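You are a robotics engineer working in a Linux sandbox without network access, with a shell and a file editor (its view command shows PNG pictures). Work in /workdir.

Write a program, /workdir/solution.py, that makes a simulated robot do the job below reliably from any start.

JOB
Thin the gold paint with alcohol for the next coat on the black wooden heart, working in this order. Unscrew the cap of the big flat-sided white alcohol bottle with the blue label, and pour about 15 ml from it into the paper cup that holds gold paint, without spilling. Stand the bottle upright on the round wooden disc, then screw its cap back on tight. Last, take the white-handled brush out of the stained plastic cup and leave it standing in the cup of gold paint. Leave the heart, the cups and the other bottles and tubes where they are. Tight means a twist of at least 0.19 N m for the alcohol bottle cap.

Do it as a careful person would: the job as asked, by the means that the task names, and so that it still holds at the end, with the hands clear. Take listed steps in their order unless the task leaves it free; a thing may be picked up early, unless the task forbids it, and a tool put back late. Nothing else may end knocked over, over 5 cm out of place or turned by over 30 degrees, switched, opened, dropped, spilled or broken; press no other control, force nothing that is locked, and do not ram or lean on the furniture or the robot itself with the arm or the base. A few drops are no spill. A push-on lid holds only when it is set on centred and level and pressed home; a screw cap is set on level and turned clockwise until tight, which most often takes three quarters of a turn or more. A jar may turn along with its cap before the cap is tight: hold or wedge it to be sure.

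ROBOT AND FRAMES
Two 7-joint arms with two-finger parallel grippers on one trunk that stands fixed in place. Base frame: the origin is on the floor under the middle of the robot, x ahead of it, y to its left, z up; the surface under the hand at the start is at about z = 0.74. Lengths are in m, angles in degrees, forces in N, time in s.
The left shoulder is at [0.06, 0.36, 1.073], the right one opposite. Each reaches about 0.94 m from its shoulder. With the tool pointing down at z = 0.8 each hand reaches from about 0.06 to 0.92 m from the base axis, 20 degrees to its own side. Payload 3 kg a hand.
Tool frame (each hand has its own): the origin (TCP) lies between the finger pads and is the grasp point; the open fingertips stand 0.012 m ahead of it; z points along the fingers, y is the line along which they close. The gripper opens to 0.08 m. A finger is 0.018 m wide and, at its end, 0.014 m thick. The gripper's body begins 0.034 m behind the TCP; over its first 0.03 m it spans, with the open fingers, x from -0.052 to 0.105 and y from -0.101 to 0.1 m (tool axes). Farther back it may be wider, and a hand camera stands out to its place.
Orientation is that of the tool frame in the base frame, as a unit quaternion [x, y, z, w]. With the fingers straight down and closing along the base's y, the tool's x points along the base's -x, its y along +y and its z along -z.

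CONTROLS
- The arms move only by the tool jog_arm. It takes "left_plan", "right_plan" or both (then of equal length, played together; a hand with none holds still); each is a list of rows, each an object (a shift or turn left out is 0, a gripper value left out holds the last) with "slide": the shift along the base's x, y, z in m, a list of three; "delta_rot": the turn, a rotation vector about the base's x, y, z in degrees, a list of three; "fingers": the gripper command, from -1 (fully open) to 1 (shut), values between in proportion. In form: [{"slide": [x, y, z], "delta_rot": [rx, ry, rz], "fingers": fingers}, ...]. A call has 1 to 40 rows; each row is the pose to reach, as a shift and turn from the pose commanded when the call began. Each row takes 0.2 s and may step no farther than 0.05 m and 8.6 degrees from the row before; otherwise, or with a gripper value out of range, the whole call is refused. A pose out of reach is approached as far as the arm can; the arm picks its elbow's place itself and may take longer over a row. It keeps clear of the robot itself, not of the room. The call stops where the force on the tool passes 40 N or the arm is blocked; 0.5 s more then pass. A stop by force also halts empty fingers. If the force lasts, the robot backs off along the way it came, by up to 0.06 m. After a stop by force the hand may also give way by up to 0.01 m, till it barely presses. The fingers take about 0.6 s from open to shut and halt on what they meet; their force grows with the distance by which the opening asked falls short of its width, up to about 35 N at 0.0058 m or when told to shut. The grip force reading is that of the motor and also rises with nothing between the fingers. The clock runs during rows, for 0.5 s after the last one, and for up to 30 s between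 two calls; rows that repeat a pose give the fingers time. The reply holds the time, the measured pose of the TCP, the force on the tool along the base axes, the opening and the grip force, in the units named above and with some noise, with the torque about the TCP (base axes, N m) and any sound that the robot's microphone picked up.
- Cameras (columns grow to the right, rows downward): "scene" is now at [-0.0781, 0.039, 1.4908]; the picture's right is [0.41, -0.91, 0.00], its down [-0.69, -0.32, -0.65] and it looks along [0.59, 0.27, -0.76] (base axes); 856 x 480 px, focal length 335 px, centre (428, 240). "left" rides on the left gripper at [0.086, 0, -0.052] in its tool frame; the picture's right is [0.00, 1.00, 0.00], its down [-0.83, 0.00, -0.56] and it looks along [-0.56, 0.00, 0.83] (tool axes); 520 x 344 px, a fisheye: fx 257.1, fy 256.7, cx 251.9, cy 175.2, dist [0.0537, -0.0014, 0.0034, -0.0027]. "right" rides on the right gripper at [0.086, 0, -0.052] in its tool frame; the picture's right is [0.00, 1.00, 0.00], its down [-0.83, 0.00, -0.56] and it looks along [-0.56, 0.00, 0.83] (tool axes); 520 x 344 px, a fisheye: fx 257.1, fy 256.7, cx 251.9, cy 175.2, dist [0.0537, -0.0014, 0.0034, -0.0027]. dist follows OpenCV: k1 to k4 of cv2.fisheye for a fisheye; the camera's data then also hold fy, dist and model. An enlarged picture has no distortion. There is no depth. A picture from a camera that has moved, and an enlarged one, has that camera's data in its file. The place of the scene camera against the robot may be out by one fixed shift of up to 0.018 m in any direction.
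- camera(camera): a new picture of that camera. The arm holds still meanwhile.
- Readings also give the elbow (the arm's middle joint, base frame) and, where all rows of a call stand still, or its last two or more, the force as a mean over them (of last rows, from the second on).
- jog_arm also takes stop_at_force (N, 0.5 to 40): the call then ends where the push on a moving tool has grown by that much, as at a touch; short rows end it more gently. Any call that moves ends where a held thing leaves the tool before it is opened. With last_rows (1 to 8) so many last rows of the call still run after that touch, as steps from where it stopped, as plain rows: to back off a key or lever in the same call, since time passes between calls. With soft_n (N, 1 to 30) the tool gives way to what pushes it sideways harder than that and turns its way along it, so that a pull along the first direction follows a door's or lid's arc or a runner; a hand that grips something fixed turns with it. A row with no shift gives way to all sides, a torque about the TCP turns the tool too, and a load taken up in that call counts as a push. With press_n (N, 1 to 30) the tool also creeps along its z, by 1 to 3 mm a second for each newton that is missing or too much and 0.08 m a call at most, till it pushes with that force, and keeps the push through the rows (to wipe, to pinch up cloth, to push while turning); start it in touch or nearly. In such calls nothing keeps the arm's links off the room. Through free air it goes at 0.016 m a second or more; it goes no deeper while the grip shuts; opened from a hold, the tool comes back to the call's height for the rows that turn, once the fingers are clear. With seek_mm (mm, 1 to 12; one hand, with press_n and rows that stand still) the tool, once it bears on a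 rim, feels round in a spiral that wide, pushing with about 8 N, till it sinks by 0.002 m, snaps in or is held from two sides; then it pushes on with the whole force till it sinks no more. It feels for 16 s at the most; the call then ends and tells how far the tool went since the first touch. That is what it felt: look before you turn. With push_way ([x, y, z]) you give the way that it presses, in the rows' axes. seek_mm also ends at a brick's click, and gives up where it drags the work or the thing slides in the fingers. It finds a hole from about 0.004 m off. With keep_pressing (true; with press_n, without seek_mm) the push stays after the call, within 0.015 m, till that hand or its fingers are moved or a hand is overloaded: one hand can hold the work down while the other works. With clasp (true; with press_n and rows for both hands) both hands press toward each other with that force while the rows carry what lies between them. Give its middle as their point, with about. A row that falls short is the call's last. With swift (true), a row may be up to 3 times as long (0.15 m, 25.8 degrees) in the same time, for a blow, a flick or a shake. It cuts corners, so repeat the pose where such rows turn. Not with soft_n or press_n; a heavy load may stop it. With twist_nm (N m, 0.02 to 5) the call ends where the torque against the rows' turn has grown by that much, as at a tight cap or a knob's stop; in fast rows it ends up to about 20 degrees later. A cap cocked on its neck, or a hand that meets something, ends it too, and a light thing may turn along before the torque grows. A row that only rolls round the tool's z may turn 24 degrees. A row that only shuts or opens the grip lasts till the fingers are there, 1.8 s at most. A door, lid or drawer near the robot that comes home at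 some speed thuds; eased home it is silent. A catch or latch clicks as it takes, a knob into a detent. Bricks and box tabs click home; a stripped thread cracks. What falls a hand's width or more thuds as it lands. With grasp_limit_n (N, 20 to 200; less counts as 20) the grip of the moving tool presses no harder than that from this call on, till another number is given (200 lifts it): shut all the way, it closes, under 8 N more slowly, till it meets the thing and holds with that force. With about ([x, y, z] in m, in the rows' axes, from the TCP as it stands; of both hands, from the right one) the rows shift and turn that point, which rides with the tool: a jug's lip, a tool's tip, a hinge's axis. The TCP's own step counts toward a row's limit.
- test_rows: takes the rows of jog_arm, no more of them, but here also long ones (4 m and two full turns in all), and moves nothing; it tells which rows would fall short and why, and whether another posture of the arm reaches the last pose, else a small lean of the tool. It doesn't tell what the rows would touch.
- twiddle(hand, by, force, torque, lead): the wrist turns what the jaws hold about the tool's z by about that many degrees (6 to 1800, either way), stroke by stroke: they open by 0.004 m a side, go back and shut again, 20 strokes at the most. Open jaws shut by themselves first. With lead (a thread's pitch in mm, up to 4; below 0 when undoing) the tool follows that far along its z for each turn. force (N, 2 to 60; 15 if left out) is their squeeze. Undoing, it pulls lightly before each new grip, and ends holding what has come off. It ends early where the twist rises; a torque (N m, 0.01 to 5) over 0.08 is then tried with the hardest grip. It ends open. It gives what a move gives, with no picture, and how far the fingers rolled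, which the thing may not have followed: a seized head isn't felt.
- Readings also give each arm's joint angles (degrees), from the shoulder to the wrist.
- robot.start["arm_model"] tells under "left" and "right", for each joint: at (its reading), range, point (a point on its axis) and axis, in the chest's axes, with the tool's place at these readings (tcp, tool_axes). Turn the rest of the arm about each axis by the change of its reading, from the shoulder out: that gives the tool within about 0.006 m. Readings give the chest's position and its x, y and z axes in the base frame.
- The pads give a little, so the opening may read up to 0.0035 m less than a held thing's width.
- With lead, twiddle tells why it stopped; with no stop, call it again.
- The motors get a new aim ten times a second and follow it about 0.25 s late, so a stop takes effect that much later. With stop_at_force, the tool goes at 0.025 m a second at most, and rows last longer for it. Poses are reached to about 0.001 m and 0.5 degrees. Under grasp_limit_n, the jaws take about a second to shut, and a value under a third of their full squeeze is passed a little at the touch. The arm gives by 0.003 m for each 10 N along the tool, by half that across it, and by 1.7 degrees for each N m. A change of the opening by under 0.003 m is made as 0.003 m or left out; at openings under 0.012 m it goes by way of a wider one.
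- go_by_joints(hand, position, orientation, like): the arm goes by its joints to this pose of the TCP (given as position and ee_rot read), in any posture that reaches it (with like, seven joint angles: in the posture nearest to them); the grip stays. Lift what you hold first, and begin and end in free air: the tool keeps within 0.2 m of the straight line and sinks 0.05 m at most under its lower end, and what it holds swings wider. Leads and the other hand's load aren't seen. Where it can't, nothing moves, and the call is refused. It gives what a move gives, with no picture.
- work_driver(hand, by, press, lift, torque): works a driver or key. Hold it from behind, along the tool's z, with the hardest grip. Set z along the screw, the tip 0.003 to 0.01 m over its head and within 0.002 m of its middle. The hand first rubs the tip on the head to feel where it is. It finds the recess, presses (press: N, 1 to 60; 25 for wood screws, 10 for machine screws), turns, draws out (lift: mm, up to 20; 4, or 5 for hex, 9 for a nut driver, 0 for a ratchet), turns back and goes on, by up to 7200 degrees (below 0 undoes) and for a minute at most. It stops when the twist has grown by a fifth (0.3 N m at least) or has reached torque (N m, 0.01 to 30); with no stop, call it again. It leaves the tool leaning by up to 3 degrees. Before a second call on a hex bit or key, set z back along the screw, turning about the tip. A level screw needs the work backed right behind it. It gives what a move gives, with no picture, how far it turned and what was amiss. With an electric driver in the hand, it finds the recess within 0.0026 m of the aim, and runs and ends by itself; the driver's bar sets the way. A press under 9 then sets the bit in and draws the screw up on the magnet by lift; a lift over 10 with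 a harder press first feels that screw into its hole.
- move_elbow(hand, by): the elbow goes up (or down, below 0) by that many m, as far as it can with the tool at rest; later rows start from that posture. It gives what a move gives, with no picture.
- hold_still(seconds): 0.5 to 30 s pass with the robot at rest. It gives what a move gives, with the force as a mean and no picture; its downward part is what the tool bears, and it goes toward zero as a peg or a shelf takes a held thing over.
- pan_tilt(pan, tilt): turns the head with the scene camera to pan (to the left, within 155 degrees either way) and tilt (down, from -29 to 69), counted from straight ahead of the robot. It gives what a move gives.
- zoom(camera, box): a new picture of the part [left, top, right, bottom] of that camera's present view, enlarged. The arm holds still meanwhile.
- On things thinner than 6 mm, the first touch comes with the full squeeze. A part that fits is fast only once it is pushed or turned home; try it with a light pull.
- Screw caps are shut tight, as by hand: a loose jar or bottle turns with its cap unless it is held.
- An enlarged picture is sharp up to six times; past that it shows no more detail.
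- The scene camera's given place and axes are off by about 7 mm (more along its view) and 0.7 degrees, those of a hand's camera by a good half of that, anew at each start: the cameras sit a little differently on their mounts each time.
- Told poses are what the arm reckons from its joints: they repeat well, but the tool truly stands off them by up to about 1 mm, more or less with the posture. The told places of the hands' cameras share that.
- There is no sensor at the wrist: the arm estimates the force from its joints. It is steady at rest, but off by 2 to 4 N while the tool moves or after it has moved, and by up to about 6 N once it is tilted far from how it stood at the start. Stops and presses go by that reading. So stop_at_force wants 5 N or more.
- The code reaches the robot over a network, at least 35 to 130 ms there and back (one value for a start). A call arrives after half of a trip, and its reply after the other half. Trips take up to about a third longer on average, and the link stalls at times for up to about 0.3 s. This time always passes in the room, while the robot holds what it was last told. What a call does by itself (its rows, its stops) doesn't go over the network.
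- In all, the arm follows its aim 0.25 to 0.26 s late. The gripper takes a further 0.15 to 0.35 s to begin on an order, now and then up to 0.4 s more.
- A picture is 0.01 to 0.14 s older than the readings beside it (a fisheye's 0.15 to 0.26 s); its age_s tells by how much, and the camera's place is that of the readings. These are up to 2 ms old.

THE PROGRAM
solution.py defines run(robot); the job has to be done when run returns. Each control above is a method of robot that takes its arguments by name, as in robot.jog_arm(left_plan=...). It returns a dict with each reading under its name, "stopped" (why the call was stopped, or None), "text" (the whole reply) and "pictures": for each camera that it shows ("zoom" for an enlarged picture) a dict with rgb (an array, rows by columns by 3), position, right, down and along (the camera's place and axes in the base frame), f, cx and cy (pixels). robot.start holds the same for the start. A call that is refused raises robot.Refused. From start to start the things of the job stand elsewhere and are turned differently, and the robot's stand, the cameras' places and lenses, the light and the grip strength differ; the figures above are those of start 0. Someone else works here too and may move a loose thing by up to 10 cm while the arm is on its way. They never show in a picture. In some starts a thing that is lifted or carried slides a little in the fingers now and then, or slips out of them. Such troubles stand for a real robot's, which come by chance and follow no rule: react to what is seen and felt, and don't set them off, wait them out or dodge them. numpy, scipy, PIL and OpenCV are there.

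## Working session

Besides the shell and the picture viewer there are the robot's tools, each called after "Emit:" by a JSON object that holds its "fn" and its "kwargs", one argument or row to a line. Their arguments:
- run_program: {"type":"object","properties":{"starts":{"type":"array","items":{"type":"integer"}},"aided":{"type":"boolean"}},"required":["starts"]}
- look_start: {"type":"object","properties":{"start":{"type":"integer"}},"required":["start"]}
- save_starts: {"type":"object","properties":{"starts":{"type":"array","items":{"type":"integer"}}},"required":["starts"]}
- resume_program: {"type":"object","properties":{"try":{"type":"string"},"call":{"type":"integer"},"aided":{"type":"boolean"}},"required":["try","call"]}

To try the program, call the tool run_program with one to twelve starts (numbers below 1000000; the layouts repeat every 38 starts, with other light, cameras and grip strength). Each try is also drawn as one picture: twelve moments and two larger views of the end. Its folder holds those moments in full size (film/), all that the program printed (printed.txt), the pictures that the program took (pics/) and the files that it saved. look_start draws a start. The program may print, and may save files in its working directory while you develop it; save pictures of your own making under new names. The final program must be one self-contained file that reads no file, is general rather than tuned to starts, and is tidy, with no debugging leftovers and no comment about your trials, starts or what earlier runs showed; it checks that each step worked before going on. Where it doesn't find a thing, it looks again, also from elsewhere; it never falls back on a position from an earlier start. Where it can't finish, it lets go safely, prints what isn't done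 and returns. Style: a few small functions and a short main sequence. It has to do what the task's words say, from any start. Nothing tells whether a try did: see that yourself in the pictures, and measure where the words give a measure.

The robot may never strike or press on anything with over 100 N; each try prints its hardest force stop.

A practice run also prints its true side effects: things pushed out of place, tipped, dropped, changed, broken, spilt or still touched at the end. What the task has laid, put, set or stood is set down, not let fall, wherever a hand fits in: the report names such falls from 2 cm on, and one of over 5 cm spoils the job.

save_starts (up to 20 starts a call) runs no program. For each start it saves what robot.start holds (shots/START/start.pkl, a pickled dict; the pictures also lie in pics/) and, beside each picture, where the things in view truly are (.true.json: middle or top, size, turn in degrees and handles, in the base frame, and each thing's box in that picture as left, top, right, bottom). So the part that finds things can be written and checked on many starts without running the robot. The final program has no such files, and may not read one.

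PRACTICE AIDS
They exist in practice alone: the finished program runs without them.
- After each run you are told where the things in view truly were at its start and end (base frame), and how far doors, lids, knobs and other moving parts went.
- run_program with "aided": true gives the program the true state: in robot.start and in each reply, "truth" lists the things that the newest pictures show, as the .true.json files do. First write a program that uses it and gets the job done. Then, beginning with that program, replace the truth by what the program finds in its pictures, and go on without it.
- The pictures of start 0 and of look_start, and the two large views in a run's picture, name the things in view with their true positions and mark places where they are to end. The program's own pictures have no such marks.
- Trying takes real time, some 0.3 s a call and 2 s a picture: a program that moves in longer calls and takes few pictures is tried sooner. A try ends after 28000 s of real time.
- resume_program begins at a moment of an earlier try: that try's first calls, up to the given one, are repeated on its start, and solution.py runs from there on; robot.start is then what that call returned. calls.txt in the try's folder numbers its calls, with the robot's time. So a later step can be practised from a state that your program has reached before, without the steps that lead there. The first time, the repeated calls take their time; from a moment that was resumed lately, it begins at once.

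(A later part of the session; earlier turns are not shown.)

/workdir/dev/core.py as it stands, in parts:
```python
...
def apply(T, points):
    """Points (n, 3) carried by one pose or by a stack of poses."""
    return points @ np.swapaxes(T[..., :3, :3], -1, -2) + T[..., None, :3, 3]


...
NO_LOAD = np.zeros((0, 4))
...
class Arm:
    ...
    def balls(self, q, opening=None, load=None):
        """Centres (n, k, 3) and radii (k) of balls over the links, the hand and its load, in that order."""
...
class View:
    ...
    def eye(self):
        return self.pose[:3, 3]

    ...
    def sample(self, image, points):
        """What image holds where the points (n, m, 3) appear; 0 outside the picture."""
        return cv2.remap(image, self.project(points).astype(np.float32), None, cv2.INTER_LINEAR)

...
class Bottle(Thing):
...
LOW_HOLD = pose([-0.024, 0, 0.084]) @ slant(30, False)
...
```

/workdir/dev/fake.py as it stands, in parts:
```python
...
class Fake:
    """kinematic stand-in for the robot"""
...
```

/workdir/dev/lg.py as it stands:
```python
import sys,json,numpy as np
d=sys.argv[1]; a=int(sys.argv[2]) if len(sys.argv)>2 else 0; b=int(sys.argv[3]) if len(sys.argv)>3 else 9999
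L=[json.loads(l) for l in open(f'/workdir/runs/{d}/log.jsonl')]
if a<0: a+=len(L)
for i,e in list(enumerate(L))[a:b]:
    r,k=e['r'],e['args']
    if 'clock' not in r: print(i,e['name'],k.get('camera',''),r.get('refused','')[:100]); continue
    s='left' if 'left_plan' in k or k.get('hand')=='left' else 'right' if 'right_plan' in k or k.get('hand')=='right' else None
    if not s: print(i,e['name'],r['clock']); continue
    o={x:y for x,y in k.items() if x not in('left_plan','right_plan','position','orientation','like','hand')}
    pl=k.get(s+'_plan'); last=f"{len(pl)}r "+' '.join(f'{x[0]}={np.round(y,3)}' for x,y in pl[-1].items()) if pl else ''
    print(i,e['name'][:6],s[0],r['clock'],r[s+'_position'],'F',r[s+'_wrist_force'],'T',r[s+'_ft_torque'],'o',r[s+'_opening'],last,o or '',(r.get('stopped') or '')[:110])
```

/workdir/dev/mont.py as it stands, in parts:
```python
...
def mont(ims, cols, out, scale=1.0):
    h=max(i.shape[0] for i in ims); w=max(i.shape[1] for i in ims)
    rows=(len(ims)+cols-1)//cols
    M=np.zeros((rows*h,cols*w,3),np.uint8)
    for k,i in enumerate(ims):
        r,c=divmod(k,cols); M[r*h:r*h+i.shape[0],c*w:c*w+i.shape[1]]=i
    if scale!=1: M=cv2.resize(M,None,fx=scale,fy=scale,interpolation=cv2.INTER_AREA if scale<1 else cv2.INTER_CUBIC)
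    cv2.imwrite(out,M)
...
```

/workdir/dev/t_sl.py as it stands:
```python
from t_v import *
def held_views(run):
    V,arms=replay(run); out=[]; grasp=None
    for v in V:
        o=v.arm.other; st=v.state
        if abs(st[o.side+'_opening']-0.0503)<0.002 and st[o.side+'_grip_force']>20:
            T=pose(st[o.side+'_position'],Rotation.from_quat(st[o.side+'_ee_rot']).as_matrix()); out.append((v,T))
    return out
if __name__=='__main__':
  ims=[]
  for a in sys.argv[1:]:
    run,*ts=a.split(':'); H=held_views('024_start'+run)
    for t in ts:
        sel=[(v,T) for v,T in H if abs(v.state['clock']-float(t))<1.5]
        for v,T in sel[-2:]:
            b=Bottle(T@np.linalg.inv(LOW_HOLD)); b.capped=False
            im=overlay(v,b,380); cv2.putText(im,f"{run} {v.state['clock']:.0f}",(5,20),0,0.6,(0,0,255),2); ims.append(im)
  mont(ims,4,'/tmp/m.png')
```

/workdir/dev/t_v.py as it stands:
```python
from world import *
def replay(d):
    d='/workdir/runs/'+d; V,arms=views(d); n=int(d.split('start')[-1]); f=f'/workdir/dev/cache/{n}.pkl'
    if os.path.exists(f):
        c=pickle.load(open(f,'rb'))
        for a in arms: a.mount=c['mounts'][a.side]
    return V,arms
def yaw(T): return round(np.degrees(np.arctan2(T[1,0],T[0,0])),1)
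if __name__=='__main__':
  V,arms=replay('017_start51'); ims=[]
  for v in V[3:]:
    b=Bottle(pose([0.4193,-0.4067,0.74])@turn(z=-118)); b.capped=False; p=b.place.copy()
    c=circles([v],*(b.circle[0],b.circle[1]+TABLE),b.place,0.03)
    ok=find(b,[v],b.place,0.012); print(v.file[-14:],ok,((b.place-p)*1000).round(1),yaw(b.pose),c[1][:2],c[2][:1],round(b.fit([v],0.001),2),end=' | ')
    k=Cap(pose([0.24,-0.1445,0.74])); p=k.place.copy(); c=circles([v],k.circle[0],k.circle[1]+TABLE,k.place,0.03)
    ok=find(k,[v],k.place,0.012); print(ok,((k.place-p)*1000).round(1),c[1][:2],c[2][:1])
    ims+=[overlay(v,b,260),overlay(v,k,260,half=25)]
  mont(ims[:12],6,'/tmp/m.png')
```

View /workdir/runs/024_start55/film.png

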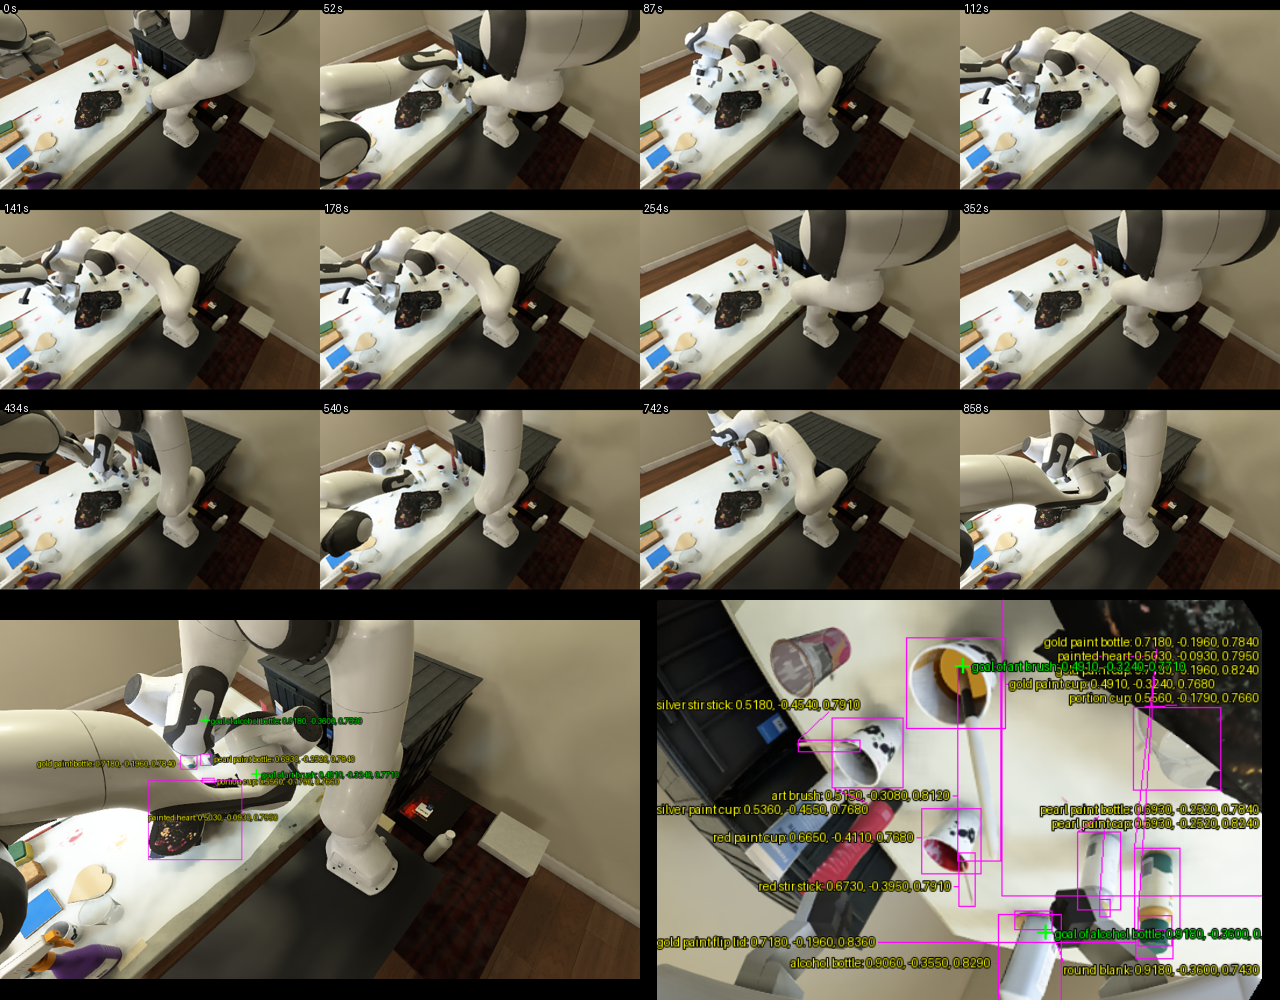

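```bash
cd /workdir; cat > dev/t_trunk.py <<'EOF'
from t_v import *
import fake
r=fake.Fake(0); A=r.arms; P=[]; Q=[]; R=[]
for d in sorted(glob.glob('/workdir/runs/0[12]*')):
    try: L=[json.loads(l) for l in open(d+'/log.jsonl')]
    except: continue
    for e in L:
        if e['name']=='go_by_joints':
            h=e['args']['hand']
            if 'refused' in e['r']: R.append((h,e['args']['like']))
            else: Q.append((h,e['r'][h+'_joint angles']))
zs=np.arange(0.8,1.55,0.05); ax=np.stack([0*zs,0*zs,zs],1)
def gaps(h,q):
    c,rad=A[h].balls(np.array(q),0.08,NO_LOAD); return (np.linalg.norm(c[:,:,None]-ax,axis=3)-rad[None,:,None]).min(1)
np.set_printoptions(precision=2,suppress=True,linewidth=170)
G=np.vstack([gaps(h,[q for s,q in Q if s==h]) for h in('left','right')]); print(len(G),zs); print(G.min(0)); print(np.percentile(G,1,axis=0))
for h,q in R[8:12]: print(gaps(h,[q])[0])
q=np.array([q for s,q in Q]); print('q6',np.sort(q[:,5])[:40].round(0)); print(q[np.argsort(q[:,5])[:12]].round(0))
EOF
/tmp/py t_trunk.py; python3 dev/lg.py 024_start43 415 445 | cut -c1-170
```

```text
2113 [0.8  0.85 0.9  0.95 1.   1.05 1.1  1.15 1.2  1.25 1.3  1.35 1.4  1.45 1.5 ]
[ 0.16  0.13  0.09  0.06  0.01 -0.01  0.01 -0.02 -0.03 -0.03 -0.03 -0.02 -0.01 -0.02 -0.01]
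[0.27 0.24 0.2  0.17 0.13 0.09 0.06 0.05 0.03 0.02 0.02 0.04 0.07 0.09 0.12]
[ 0.28  0.23  0.18  0.13  0.08  0.03  0.01  0.04 -0.    0.02  0.07  0.1   0.12  0.13  0.15]
[0.3  0.26 0.22 0.17 0.13 0.09 0.05 0.03 0.01 0.02 0.04 0.06 0.09 0.13 0.15]
[ 0.3   0.25  0.2   0.16  0.11  0.06  0.02 -0.   -0.01  0.    0.01  0.01  0.04  0.08  0.13]
[0.32 0.27 0.22 0.17 0.12 0.07 0.04 0.   0.   0.   0.   0.01 0.03 0.06 0.1 ]
q6 [-27. -26. -24. -23. -22. -20. -19. -16. -14. -10.  -8.  -6.  -1.   1.   3.   3.   4.   4.   5.   5.   9.   9.  10.  12.  12.  14.  14.  14.  16.  16.  17.  17.  18.
  18.  18.  18.  19.  19.  19.  20.]
[[-43.  23.  17. 125.  77. -27.  27.]
 [-57.  27.  16. 122.  58. -26.  30.]
 [-29.  19.  24. 129.  97. -24.  22.]
 [ 10.  20.  31. 142. 152. -23.  20.]
 [-18.  19.  32. 143. 152. -22.  24.]
 [  5.  15.  34. 140. 144. -20.  20.]
 [-64.  29.  11. 121.  40. -19.  35.]
 [-22.  16.  38. 141. 139. -16.  28.]
 [-21.  13.  30. 139. 139. -14.  19.]
 [ -1.  12.  32. 139. 130. -10.  14.]
 [  4.   6.  23. 135. 130.  -8.   8.]
 [-66.  30.   6. 118.  34.  -6.  29.]]
415 hold_still 766.4
416 camera right 
417 go_by_ r 770.9 [0.4339, -0.4257, 1.1838] F [-0.3, 0.8, -0.2] T [0.02, -0.02, 0.01] o 0.0796   
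418 go_by_ r 772.5 [0.326, -0.5828, 1.2217] F [-0.2, 1.2, -0.5] T [0.06, 0.01, -0.05] o 0.0796   
419 hold_still 773.5
420 jog_ar r 778.3 [0.326, -0.5828, 1.2219] F [-0.1, 1.2, -0.5] T [0.06, 0.03, -0.06] o 0.0496 1r f=-0.25  
421 go_by_ r 781.2 [0.638, -0.353, 1.1251] F [0.7, 0.9, 1.2] T [-0.05, -0.03, 0.0] o 0.0496   
422 go_by_ r 783.3 [0.5297, -0.2146, 0.9357] F [1.0, 0.7, 1.6] T [-0.12, 0.01, -0.16] o 0.0496   
423 go_by_ r 784.6 [0.3848, -0.1854, 0.8455] F [-0.8, 1.6, -0.7] T [-0.01, -0.13, 0.02] o 0.0496   
424 go_by_ r 785.5 [0.3179, -0.1855, 0.8134] F [-1.1, 1.7, 0.4] T [0.01, -0.23, -0.01] o 0.0496   
425 hold_still 786.6
426 camera right 
427 zoom right 
428 jog_ar r 789.1 [0.3178, -0.1859, 0.7536] F [-0.9, 1.0, -0.2] T [-0.08, -0.14, 0.04] o 0.0496 8r s=[-0.    0.   -0.06] d=[-0.132  0.318 -0.028]  
429 jog_ar r 790.8 [0.3179, -0.1859, 0.7538] F [-0.8, 1.0, -0.2] T [-0.09, -0.11, 0.04] o 0.028 1r f=1.0  
430 jog_ar r 792.1 [0.3176, -0.1859, 0.7683] F [-0.3, 0.6, -1.3] T [0.0, 0.04, 0.03] o 0.0284 4r s=[0.    0.    0.015] d=[0. 0. 0.]  
431 jog_ar r 793.3 [0.3174, -0.1858, 0.8141] F [-0.4, 1.2, -1.1] T [-0.03, 0.0, 0.04] o 0.028 3r s=[0.    0.    0.046] d=[0. 0. 0.]  
432 go_by_ r 794.5 [0.468, -0.202, 0.8679] F [0.7, 0.5, -0.8] T [0.06, -0.07, -0.1] o 0.028   
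433 go_by_joints  it found no way there; nothing moved
434 go_by_joints  it found no way there; nothing moved
435 jog_ar l 796.1 [0.326, 0.5839, 1.2214] F [0.7, -1.1, 0.3] T [0.13, 0.15, 0.0] o 0.0796 1r f=-1.0  
436 go_by_joints  it found no way there; nothing moved
437 go_by_ r 805.6 [0.5619, -0.5662, 0.9197] F [0.4, 0.4, 1.3] T [0.08, -0.12, 0.05] o 0.028   
438 go_by_ r 806.9 [0.5098, -0.7589, 0.9385] F [1.7, 0.7, 0.9] T [0.11, 0.04, -0.12] o 0.028   
439 go_by_ r 808.0 [0.4393, -0.8874, 0.9428] F [0.4, 2.0, 1.7] T [0.08, -0.09, -0.1] o 0.028   
440 go_by_ r 809.2 [0.383, -0.9574, 0.9298] F [0.7, 2.7, 0.6] T [-0.09, 0.0, -0.21] o 0.028   
441 go_by_ r 810.4 [0.3505, -0.9789, 0.9018] F [-0.2, 2.0, 1.1] T [0.01, -0.08, 0.04] o 0.028   
442 go_by_ r 811.9 [0.2921, -0.9265, 0.8305] F [-0.1, -0.3, 0.7] T [0.1, -0.03, -0.07] o 0.028   
443 go_by_ r 812.8 [0.2698, -0.9055, 0.8139] F [-1.5, 0.2, 0.1] T [0.08, -0.15, -0.04] o 0.028   
444 jog_ar r 814.9 [0.2708, -0.9067, 0.7836] F [0.2, 0.6, 0.5] T [-0.01, -0.02, -0.06] o 0.028 4r s=[ 0.001 -0.001 -0.03 ] d=[-0.091  0.167  0.131]  
```

```bash
cd /workdir; python3 dev/lg.py 024_start43 262 372 | grep -v "hold_still\|camera\|zoom" | cut -c1-190
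```

```text
262 go_by_ l 473.7 [0.0668, -0.0493, 1.1877] F [0.1, 2.1, 0.1] T [-0.23, -0.17, -0.13] o 0.05   
263 go_by_joints  it found no way there; nothing moved
264 jog_ar l 475.9 [0.0667, -0.0493, 1.1878] F [0.2, 2.2, 0.0] T [-0.23, -0.17, -0.14] o 0.0748 1r f=-0.875  
265 go_by_ l 477.8 [0.2014, 0.1315, 1.2457] F [-0.1, 1.7, -0.2] T [-0.09, -0.09, -0.15] o 0.0748   
266 go_by_ l 479.1 [0.2342, 0.2177, 1.2625] F [0.5, 0.5, -0.3] T [-0.11, -0.24, -0.05] o 0.0748   
267 go_by_ l 480.6 [0.2794, 0.3035, 1.2614] F [1.8, -0.7, -0.2] T [0.15, 0.03, -0.11] o 0.0748   
268 go_by_ l 481.9 [0.3332, 0.459, 1.2403] F [1.1, -1.4, 0.0] T [0.17, 0.04, -0.08] o 0.0748   
269 go_by_ l 483.7 [0.3256, 0.5829, 1.221] F [-0.3, 0.8, 0.7] T [0.03, -0.07, 0.1] o 0.0748   
270 go_by_ r 487.4 [0.3951, -0.1838, 0.9673] F [-1.8, 0.6, -1.6] T [0.09, -0.05, -0.16] o 0.048   
271 go_by_ r 489.7 [0.4516, -0.3027, 0.9351] F [-0.8, 0.6, -3.9] T [0.24, 0.08, -0.06] o 0.048   
272 go_by_ r 490.8 [0.4747, -0.3538, 0.9084] F [0.0, 1.3, -3.6] T [0.04, 0.12, 0.03] o 0.048   
273 jog_ar r 492.1 [0.474, -0.3557, 0.8786] F [0.1, -0.6, -2.6] T [0.19, 0.15, -0.03] o 0.048 4r s=[-0.    -0.001 -0.03 ] d=[ 0.199 -0.163  0.008]  
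274 jog_ar r 494.2 [0.475, -0.3557, 0.8689] F [-0.9, -0.6, 0.0] T [0.09, 0.09, -0.15] o 0.048 21r s=[ 0.    0.   -0.04] d=[0. 0. 0.] {'stop_at_force': 6} stopped in row 8 (right hand): the f
275 jog_ar r 495.3 [0.4751, -0.3559, 0.8688] F [-0.3, -0.7, -0.1] T [0.24, 0.17, -0.1] o 0.048 16r s=[-0.001  0.    -0.03 ] d=[-0.127 -0.225 -0.092] {'stop_at_force': 6} stopped in row 3 (ri
276 jog_ar r 496.4 [0.4743, -0.3558, 0.869] F [-0.7, -0.5, 0.0] T [0.15, 0.05, -0.1] o 0.0732 1r f=-0.825  
277 jog_ar r 498.2 [0.4952, -0.3732, 0.928] F [-0.5, 0.7, -1.5] T [0.17, 0.11, -0.18] o 0.0732 6r s=[ 0.021 -0.018  0.06 ] d=[0. 0. 0.]  
278 go_by_ r 501.4 [0.3895, -0.5528, 1.1725] F [-0.4, -0.4, -0.8] T [0.16, 0.01, -0.05] o 0.0732   
279 go_by_ r 502.7 [0.3252, -0.5828, 1.2208] F [-0.1, 2.1, 0.2] T [-0.09, -0.03, 0.13] o 0.0732   
280 jog_ar r 524.8 [0.3256, -0.5826, 1.2208] F [0.0, 2.3, 0.3] T [-0.1, -0.02, 0.13] o 0.08 1r f=-1.0  
281 go_by_ r 528.1 [0.4625, -0.5109, 1.0417] F [-1.2, 0.7, -0.9] T [0.03, -0.1, -0.05] o 0.08   
282 go_by_ r 530.2 [0.5198, -0.3898, 0.8783] F [-0.6, 0.3, -0.4] T [0.06, 0.0, -0.1] o 0.08   
283 go_by_ l 533.5 [0.5596, 0.3867, 1.2529] F [-0.4, 1.5, 0.0] T [-0.05, -0.03, -0.06] o 0.0748   
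284 go_by_ l 535.1 [0.6061, 0.1258, 1.2198] F [0.4, 1.4, 0.5] T [-0.1, 0.01, -0.15] o 0.0748   
285 go_by_ l 537.8 [0.4143, -0.2239, 1.0735] F [-0.7, 1.9, 0.7] T [-0.29, 0.14, -0.04] o 0.0748   
289 go_by_ l 541.5 [0.4125, -0.2588, 1.1121] F [-1.1, 1.3, -0.2] T [-0.13, -0.19, -0.18] o 0.0748   
292 go_by_ l 545.5 [0.3674, -0.2366, 1.0837] F [-1.3, 1.6, 0.9] T [0.02, 0.01, -0.05] o 0.0748   
295 go_by_ l 548.1 [0.5034, -0.202, 1.1866] F [-2.2, 0.8, -0.6] T [0.0, -0.19, -0.02] o 0.0748   
296 go_by_ l 549.5 [0.4962, -0.1996, 1.2058] F [-1.3, 0.9, -0.1] T [-0.06, -0.11, -0.25] o 0.0748   
297 go_by_ l 550.4 [0.4773, -0.2077, 1.2025] F [-1.6, 0.9, 0.0] T [-0.22, -0.04, 0.01] o 0.0748   
300 go_by_ l 555.4 [0.5488, 0.3851, 1.2139] F [-1.0, 1.2, -0.8] T [-0.24, -0.25, -0.04] o 0.0748   
301 go_by_ l 557.3 [0.3257, 0.5833, 1.2213] F [-0.8, 0.4, -0.4] T [0.11, -0.07, -0.03] o 0.0748   
302 go_by_ r 558.2 [0.5286, -0.4048, 0.8785] F [-0.8, 1.3, -2.7] T [0.17, 0.18, 0.04] o 0.08   
303 go_by_ l 560.7 [0.5611, 0.3676, 1.1673] F [0.1, -0.2, 0.2] T [-0.02, -0.04, -0.1] o 0.0748   
304 go_by_ l 563.5 [0.5141, -0.1639, 1.0956] F [-1.5, 0.6, 0.0] T [-0.32, -0.02, 0.02] o 0.0748   
305 go_by_ l 564.5 [0.4495, -0.2474, 1.0843] F [-0.5, 0.9, 0.0] T [-0.13, 0.07, -0.07] o 0.0748   
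309 jog_ar r 567.9 [0.4839, -0.3645, 0.8431] F [-0.9, 1.5, -1.0] T [0.08, -0.03, -0.1] o 0.08 7r s=[-0.044  0.04  -0.035] d=[ 0.048 -0.079  0.219]  
310 jog_ar r 569.6 [0.484, -0.3647, 0.8432] F [-0.5, 1.4, -1.5] T [0.04, 0.08, -0.05] o 0.0504 1r f=1.0  
311 jog_ar r 570.9 [0.484, -0.3647, 0.858] F [-0.9, 1.3, -2.4] T [-0.06, 0.0, 0.0] o 0.0504 4r s=[0.    0.    0.015] d=[0. 0. 0.]  
312 jog_ar r 572.8 [0.4837, -0.3643, 0.9226] F [-0.9, 0.6, -0.4] T [0.04, 0.04, -0.1] o 0.0344 5r s=[0.    0.    0.065] d=[0.037 0.099 0.015]  stopped in row 5 (right hand): the held thing l
313 jog_ar l 574.6 [0.4497, -0.2477, 1.0841] F [-1.2, 1.4, 0.4] T [-0.17, 0.11, 0.0] o 0.08 1r f=-1.0  
314 go_by_ l 577.5 [0.5906, 0.2912, 1.156] F [-0.6, 0.0, -0.2] T [0.12, -0.04, -0.08] o 0.08   
315 go_by_ l 580.0 [0.387, 0.558, 1.2091] F [-0.1, -0.5, -1.5] T [0.06, -0.08, -0.01] o 0.08   
316 go_by_ l 580.9 [0.3263, 0.5832, 1.221] F [-0.5, -0.4, 0.2] T [-0.11, 0.13, -0.06] o 0.08   
317 jog_ar r 582.1 [0.4835, -0.364, 0.9228] F [-0.2, 0.2, -0.7] T [0.1, 0.11, -0.13] o 0.0248 1r f=0.375  
318 jog_ar r 584.6 [0.5061, -0.3823, 0.9804] F [1.4, 1.1, -2.2] T [0.03, 0.27, 0.07] o 0.0248 6r s=[ 0.021 -0.019  0.058] d=[0. 0. 0.]  
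319 go_by_ r 586.8 [0.5152, -0.4772, 1.1221] F [-0.5, 2.4, -0.3] T [-0.17, 0.01, 0.02] o 0.0248   
320 go_by_ r 589.1 [0.4512, -0.5439, 1.2066] F [-1.4, 1.3, -0.4] T [-0.03, -0.23, 0.13] o 0.0248   
321 go_by_ r 591.0 [0.3413, -0.5802, 1.2222] F [-1.0, 2.1, -0.4] T [-0.04, 0.03, 0.05] o 0.0248   
322 go_by_ r 591.9 [0.3266, -0.5836, 1.2214] F [0.3, -0.2, -0.2] T [0.06, 0.13, 0.04] o 0.0248   
323 go_by_ r 594.9 [0.4708, -0.4104, 1.1217] F [-0.6, 1.0, 0.0] T [0.01, 0.0, -0.05] o 0.0248   
326 go_by_ r 597.3 [0.4837, -0.3346, 1.142] F [-1.1, 1.0, -0.7] T [-0.06, -0.11, -0.03] o 0.0248   
327 go_by_ r 598.4 [0.4838, -0.2944, 1.1224] F [-0.4, 2.6, 0.1] T [-0.03, -0.14, 0.15] o 0.0248   
330 go_by_ r 601.7 [0.5487, -0.3851, 1.1116] F [-2.3, 1.0, -1.2] T [0.07, -0.02, 0.06] o 0.0248   
333 go_by_ r 606.5 [0.4134, -0.5408, 1.1825] F [-1.2, 0.2, -1.8] T [0.02, -0.02, -0.05] o 0.0248   
334 go_by_ r 607.9 [0.3261, -0.5831, 1.2204] F [-0.5, 0.6, 0.1] T [0.02, -0.03, -0.05] o 0.0248   
335 jog_ar r 640.2 [0.3262, -0.5835, 1.2212] F [-1.6, 1.5, -0.3] T [-0.09, -0.16, 0.01] o 0.08 1r f=-1.0  
336 go_by_ r 642.2 [0.4415, -0.5549, 1.079] F [-1.0, 1.8, -0.6] T [-0.04, -0.06, -0.01] o 0.08   
337 go_by_ r 644.3 [0.5331, -0.4752, 0.9221] F [-0.4, 1.3, -0.7] T [0.07, 0.03, 0.01] o 0.08   
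338 go_by_ r 645.7 [0.5507, -0.4295, 0.8585] F [-1.7, -0.3, -1.4] T [0.16, -0.03, -0.1] o 0.08   
339 go_by_ l 649.4 [0.6266, 0.2757, 1.1341] F [0.2, 1.4, -0.9] T [-0.14, 0.03, -0.19] o 0.08   
340 go_by_ l 651.4 [0.4299, -0.2464, 1.0549] F [0.2, 2.3, 1.2] T [-0.18, 0.04, -0.19] o 0.08   
344 jog_ar r 654.8 [0.5034, -0.3921, 0.824] F [0.3, 0.5, -1.3] T [0.17, 0.11, -0.14] o 0.08 7r s=[-0.047  0.037 -0.035] d=[ 0.163 -0.091 -0.936]  
345 jog_ar r 656.4 [0.5035, -0.3926, 0.8241] F [0.4, 1.4, -1.7] T [0.12, 0.21, -0.14] o 0.0504 1r f=1.0  
346 jog_ar r 657.8 [0.5038, -0.3926, 0.8395] F [-0.2, 0.9, -3.7] T [0.19, 0.09, -0.1] o 0.0504 4r s=[0.    0.    0.015] d=[0. 0. 0.]  
347 jog_ar r 659.4 [0.5037, -0.3929, 0.9042] F [-0.6, 1.1, -3.2] T [0.22, 0.04, -0.01] o 0.0504 5r s=[-0.     0.     0.065] d=[ 0.146  0.114 -0.068]  
351 go_by_ l 663.6 [0.6, 0.3659, 1.1491] F [0.1, 0.6, -0.5] T [-0.02, 0.02, -0.19] o 0.08   
352 go_by_ l 666.3 [0.3263, 0.5831, 1.2211] F [-0.4, 0.1, -0.5] T [-0.06, 0.07, -0.15] o 0.08   
353 go_by_ r 671.8 [0.4493, -0.191, 0.9902] F [-0.9, 0.9, -2.7] T [0.14, 0.05, -0.18] o 0.0504   
354 go_by_ r 673.5 [0.3849, -0.1242, 0.9947] F [0.2, 0.8, -3.9] T [0.17, 0.24, -0.12] o 0.0504   
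355 go_by_ r 674.6 [0.3268, -0.1098, 0.954] F [-0.9, 0.6, -2.8] T [0.13, 0.16, -0.05] o 0.0504   
356 go_by_ r 675.7 [0.2864, -0.124, 0.883] F [0.2, 1.3, -3.5] T [0.06, 0.17, 0.06] o 0.0504   
357 jog_ar r 677.1 [0.286, -0.1238, 0.8542] F [0.8, 1.0, -2.3] T [0.14, 0.09, -0.1] o 0.0504 4r s=[-0.     0.    -0.029] d=[-0.017 -0.125  0.148]  
358 jog_ar r 680.9 [0.2861, -0.1245, 0.8275] F [-0.7, 1.9, -4.1] T [-0.03, 0.23, 0.13] o 0.0504 21r s=[ 0.    0.   -0.04] d=[0. 0. 0.] {'stop_at_force': 6} stopped in row 16 (right hand): th
359 jog_ar r 682.0 [0.2862, -0.1244, 0.8269] F [-0.8, 2.1, -2.9] T [-0.07, 0.14, 0.09] o 0.0504 7r s=[-0.     0.001 -0.013] d=[0. 0. 0.] {'stop_at_force': 6} stopped in row 3 (right hand): t
360 jog_ar r 683.2 [0.2862, -0.1243, 0.827] F [0.0, 1.8, -0.8] T [-0.05, 0.18, 0.05] o 0.0796 1r f=-1.0  
361 jog_ar r 684.9 [0.3184, -0.1124, 0.8769] F [-1.2, 0.9, -2.3] T [0.02, 0.12, -0.02] o 0.0796 6r s=[0.033 0.012 0.05 ] d=[0. 0. 0.]  
362 go_by_ r 688.8 [0.3264, -0.5832, 1.2208] F [-1.1, 1.7, -0.6] T [-0.15, -0.1, 0.03] o 0.0796   
363 jog_ar l 689.6 [0.3267, 0.5831, 1.2213] F [1.7, -0.1, -0.8] T [-0.06, 0.09, -0.04] o 0.08 1r f=-1.0  
364 go_by_ l 691.9 [0.51, 0.2805, 1.0569] F [0.0, -0.9, -1.0] T [0.05, 0.1, 0.01] o 0.08   
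365 go_by_ l 693.9 [0.3711, -0.0791, 0.8927] F [1.0, -3.0, 0.4] T [0.08, -0.07, -0.02] o 0.08   
366 go_by_ l 694.7 [0.3434, -0.1028, 0.8777] F [1.5, -2.4, -0.5] T [0.12, 0.28, -0.09] o 0.08   
367 go_by_ r 698.6 [0.41, -0.4341, 1.1561] F [-1.2, 0.2, -1.5] T [0.13, -0.13, -0.19] o 0.0796   
368 go_by_ r 699.9 [0.4011, -0.2647, 1.0587] F [0.3, 0.2, -1.1] T [0.16, 0.11, -0.13] o 0.0796   
369 go_by_ r 700.8 [0.386, -0.2322, 1.0359] F [0.0, -0.2, -1.3] T [0.22, 0.08, -0.17] o 0.0796   
```

```bash
cd /workdir; python3 dev/lg.py 024_start43 0 256 | awk '$4>295' | grep " r " | cut -c1-150 | awk 'NR<14 || $4>420'; sed -i 's/b=Bottle(T@np.linalg.inv(LOW_HOLD)); b.capped=False/b=Bottle(T@np.linalg.inv(STEEP_HOLD if run in ("43","69") else LOW_HOLD)); b.capped=False/' dev/t_sl.py; /tmp/py t_sl.py 43:304:312:322:347:371:402:421:659 
```

```text
122 go_by_ r 295.4 [0.5482, -0.3537, 0.8777] F [-0.9, -1.1, -0.8] T [0.32, -0.09, -0.07] o 0.0796   
128 jog_ar r 303.4 [0.5176, -0.3027, 0.8434] F [0.1, -1.6, 0.2] T [0.31, 0.09, -0.13] o 0.0796 7r s=[-0.03   0.052 -0.035] d=[0.058 0.164 0.109]  
129 jog_ar r 305.2 [0.5177, -0.3028, 0.8436] F [0.1, -1.8, 0.2] T [0.33, 0.08, -0.13] o 0.0504 1r f=1.0  
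130 jog_ar r 306.6 [0.5181, -0.3026, 0.8578] F [0.2, -0.2, -3.4] T [0.24, -0.02, -0.1] o 0.0504 4r s=[0.    0.    0.015] d=[0. 0. 0.]  
131 jog_ar r 308.1 [0.5172, -0.303, 0.9237] F [0.8, -0.6, -4.0] T [0.18, 0.07, 0.02] o 0.0504 5r s=[-0.    -0.     0.066] d=[ 0.205 -0.067 -0.129]  
137 go_by_ r 320.2 [0.5638, -0.1068, 1.0433] F [-0.6, 0.1, -3.5] T [0.2, -0.01, -0.08] o 0.0504   
138 go_by_ r 321.4 [0.5971, -0.0326, 1.0916] F [-0.5, 0.5, -1.8] T [0.06, -0.02, 0.0] o 0.0504   
139 go_by_ r 322.8 [0.642, 0.0135, 1.1278] F [0.4, -0.1, -2.8] T [0.07, 0.06, -0.05] o 0.0504   
140 go_by_ r 325.0 [0.6776, 0.0297, 1.1476] F [0.4, -0.4, -1.2] T [0.11, 0.06, -0.02] o 0.0504   
141 go_by_ r 326.7 [0.6958, 0.0512, 1.1464] F [0.9, -0.4, -0.7] T [-0.01, -0.01, 0.04] o 0.0504   
142 go_by_ r 328.4 [0.7216, 0.0556, 1.107] F [0.4, 0.5, 0.6] T [-0.1, 0.06, -0.01] o 0.0504   
143 go_by_ r 329.9 [0.7195, 0.0536, 1.035] F [1.5, 0.1, -0.8] T [0.1, -0.02, 0.1] o 0.0504   
144 go_by_ r 331.3 [0.6661, 0.0597, 0.9433] F [0.1, 0.0, -0.3] T [0.02, -0.02, 0.06] o 0.0504   
231 jog_ar r 423.9 [0.6689, 0.0309, 0.8664] F [0.7, -0.4, -1.0] T [0.06, -0.06, -0.03] o 0.0504 11r s=[ 0.     0.    -0.001] d=[ 0.347  0.427 -0.017] 
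237 jog_ar r 432.7 [0.6349, 0.0692, 0.9156] F [0.5, -0.3, 0.1] T [0.1, -0.06, 0.13] o 0.0504 24r s=[-0.033  0.039  0.049] d=[-60.403 -50.818   0.159] 
242 go_by_ r 444.2 [0.6875, 0.0563, 0.9994] F [0.5, 1.5, -0.9] T [0.09, -0.08, -0.06] o 0.0504   
243 go_by_ r 445.6 [0.6871, 0.0817, 1.0481] F [-0.1, 1.1, -0.4] T [-0.01, -0.05, 0.05] o 0.0504   
244 go_by_ r 447.6 [0.6234, 0.1102, 1.0801] F [0.5, -0.1, 0.4] T [0.02, 0.01, 0.15] o 0.0504   
245 go_by_ r 449.2 [0.5738, 0.1144, 1.0794] F [0.2, 0.3, -0.8] T [0.07, -0.06, 0.09] o 0.0504   
246 go_by_ r 450.5 [0.5316, 0.1279, 1.0758] F [-0.2, 0.1, -0.1] T [0.0, -0.04, 0.03] o 0.0504   
247 go_by_ r 452.0 [0.4031, 0.1463, 1.059] F [-0.4, 0.5, -3.4] T [0.16, -0.01, -0.05] o 0.0504   
248 go_by_ r 453.2 [0.3157, 0.1172, 1.0338] F [-0.4, 1.1, -3.3] T [0.03, -0.02, 0.05] o 0.0504   
249 go_by_ r 454.3 [0.2879, 0.0685, 1.0003] F [-0.4, 0.4, -2.7] T [0.06, -0.11, -0.03] o 0.0504   
250 go_by_ r 456.1 [0.2869, -0.0113, 0.9446] F [-0.8, 1.7, -2.9] T [0.02, 0.07, -0.02] o 0.048   
```

View /tmp/m.png

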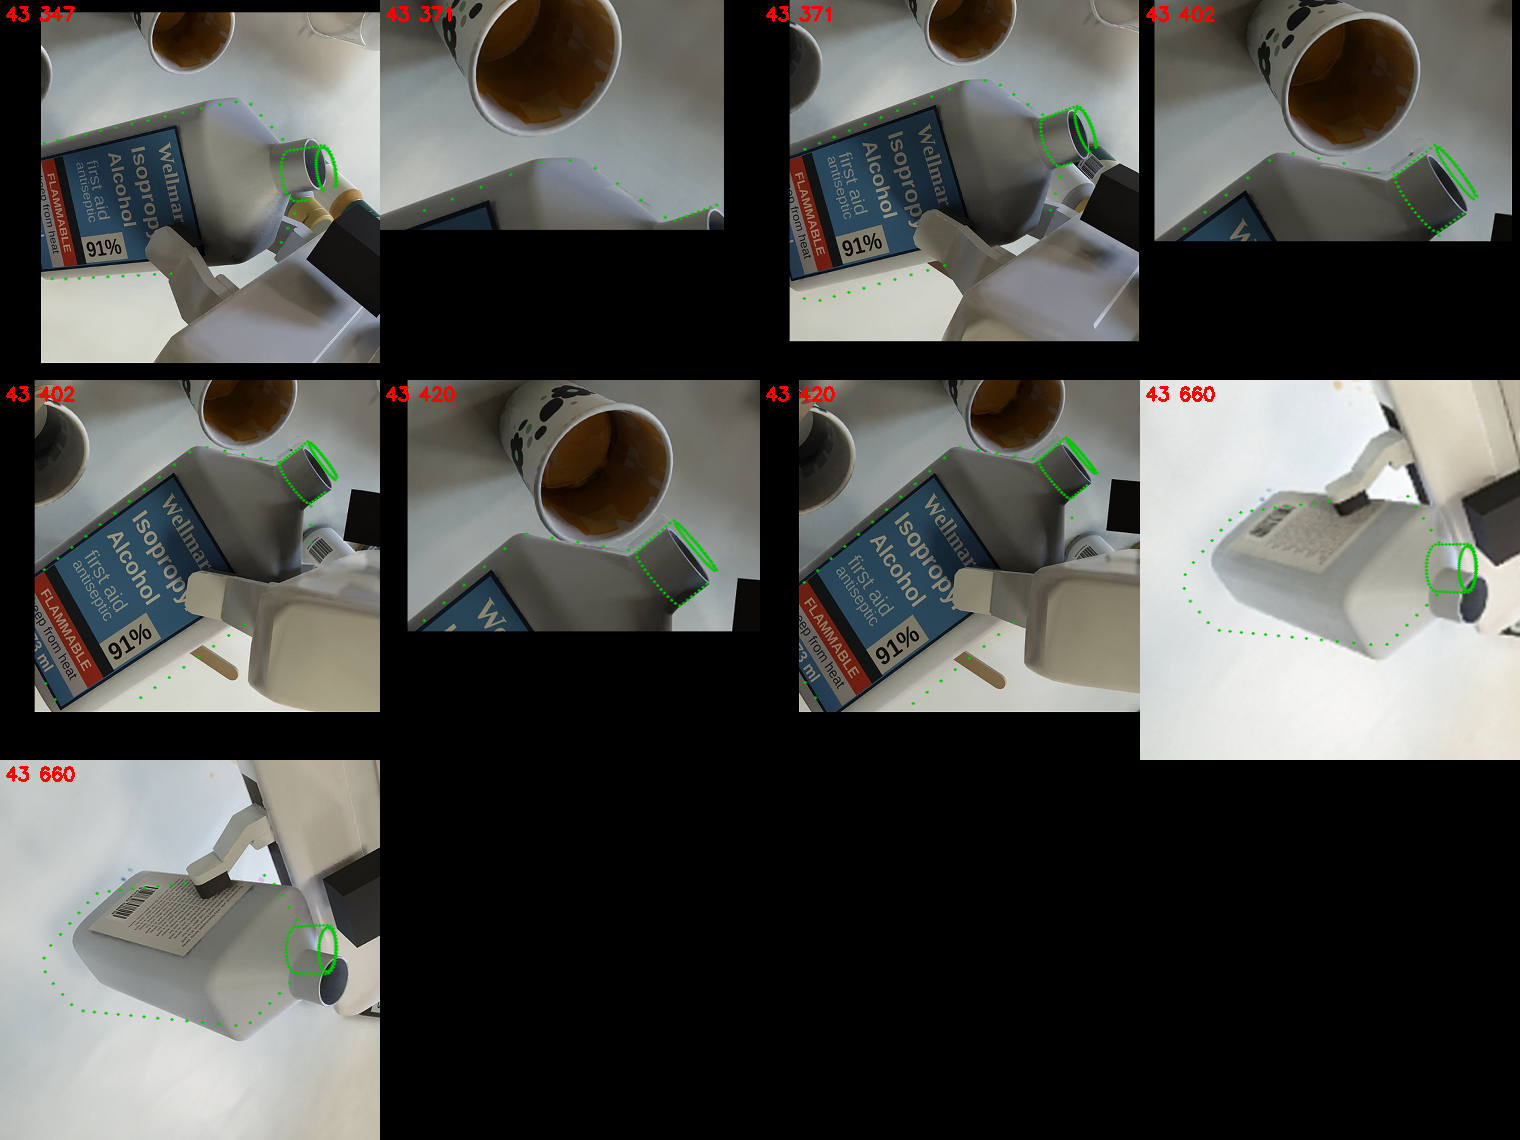

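```bash
cd /workdir; cat > dev/t_lab.py <<'EOF'
from t_sl import *
ims=[]
for run,t in(('46',500),('55',518)):
    v,T=[(v,T) for v,T in held_views('024_start'+run) if abs(v.state['clock']-t)<1.5][-1]
    b=Bottle(T@np.linalg.inv(LOW_HOLD)); s=np.sign(apply(np.linalg.inv(b.pose),v.eye[None])[0,1])
    x,z=np.meshgrid(np.arange(-45,45,0.2),np.arange(140,-5,-0.2)); P=apply(b.pose,np.stack([x,0*x+s*25.8,z],-1).reshape(-1,3)/1000).reshape(*x.shape,3)
    im=v.sample(v.colour,P)[...,::-1].astype(np.uint8).copy()
    for k in range(-40,41,10): cv2.line(im,((k+45)*5,0),((k+45)*5,725),(0,200,0),1); cv2.putText(im,str(k),((k+45)*5,12),0,0.4,(0,0,255))
    for k in range(0,141,10): cv2.line(im,(0,(140-k)*5),(450,(140-k)*5),(0,200,0),1); cv2.putText(im,str(k),(0,(140-k)*5),0,0.4,(0,0,255))
    ims.append(im)
mont(ims,2,'/tmp/m.png',1.3)
EOF
/tmp/py t_lab.py
```

```text
(no output)
```

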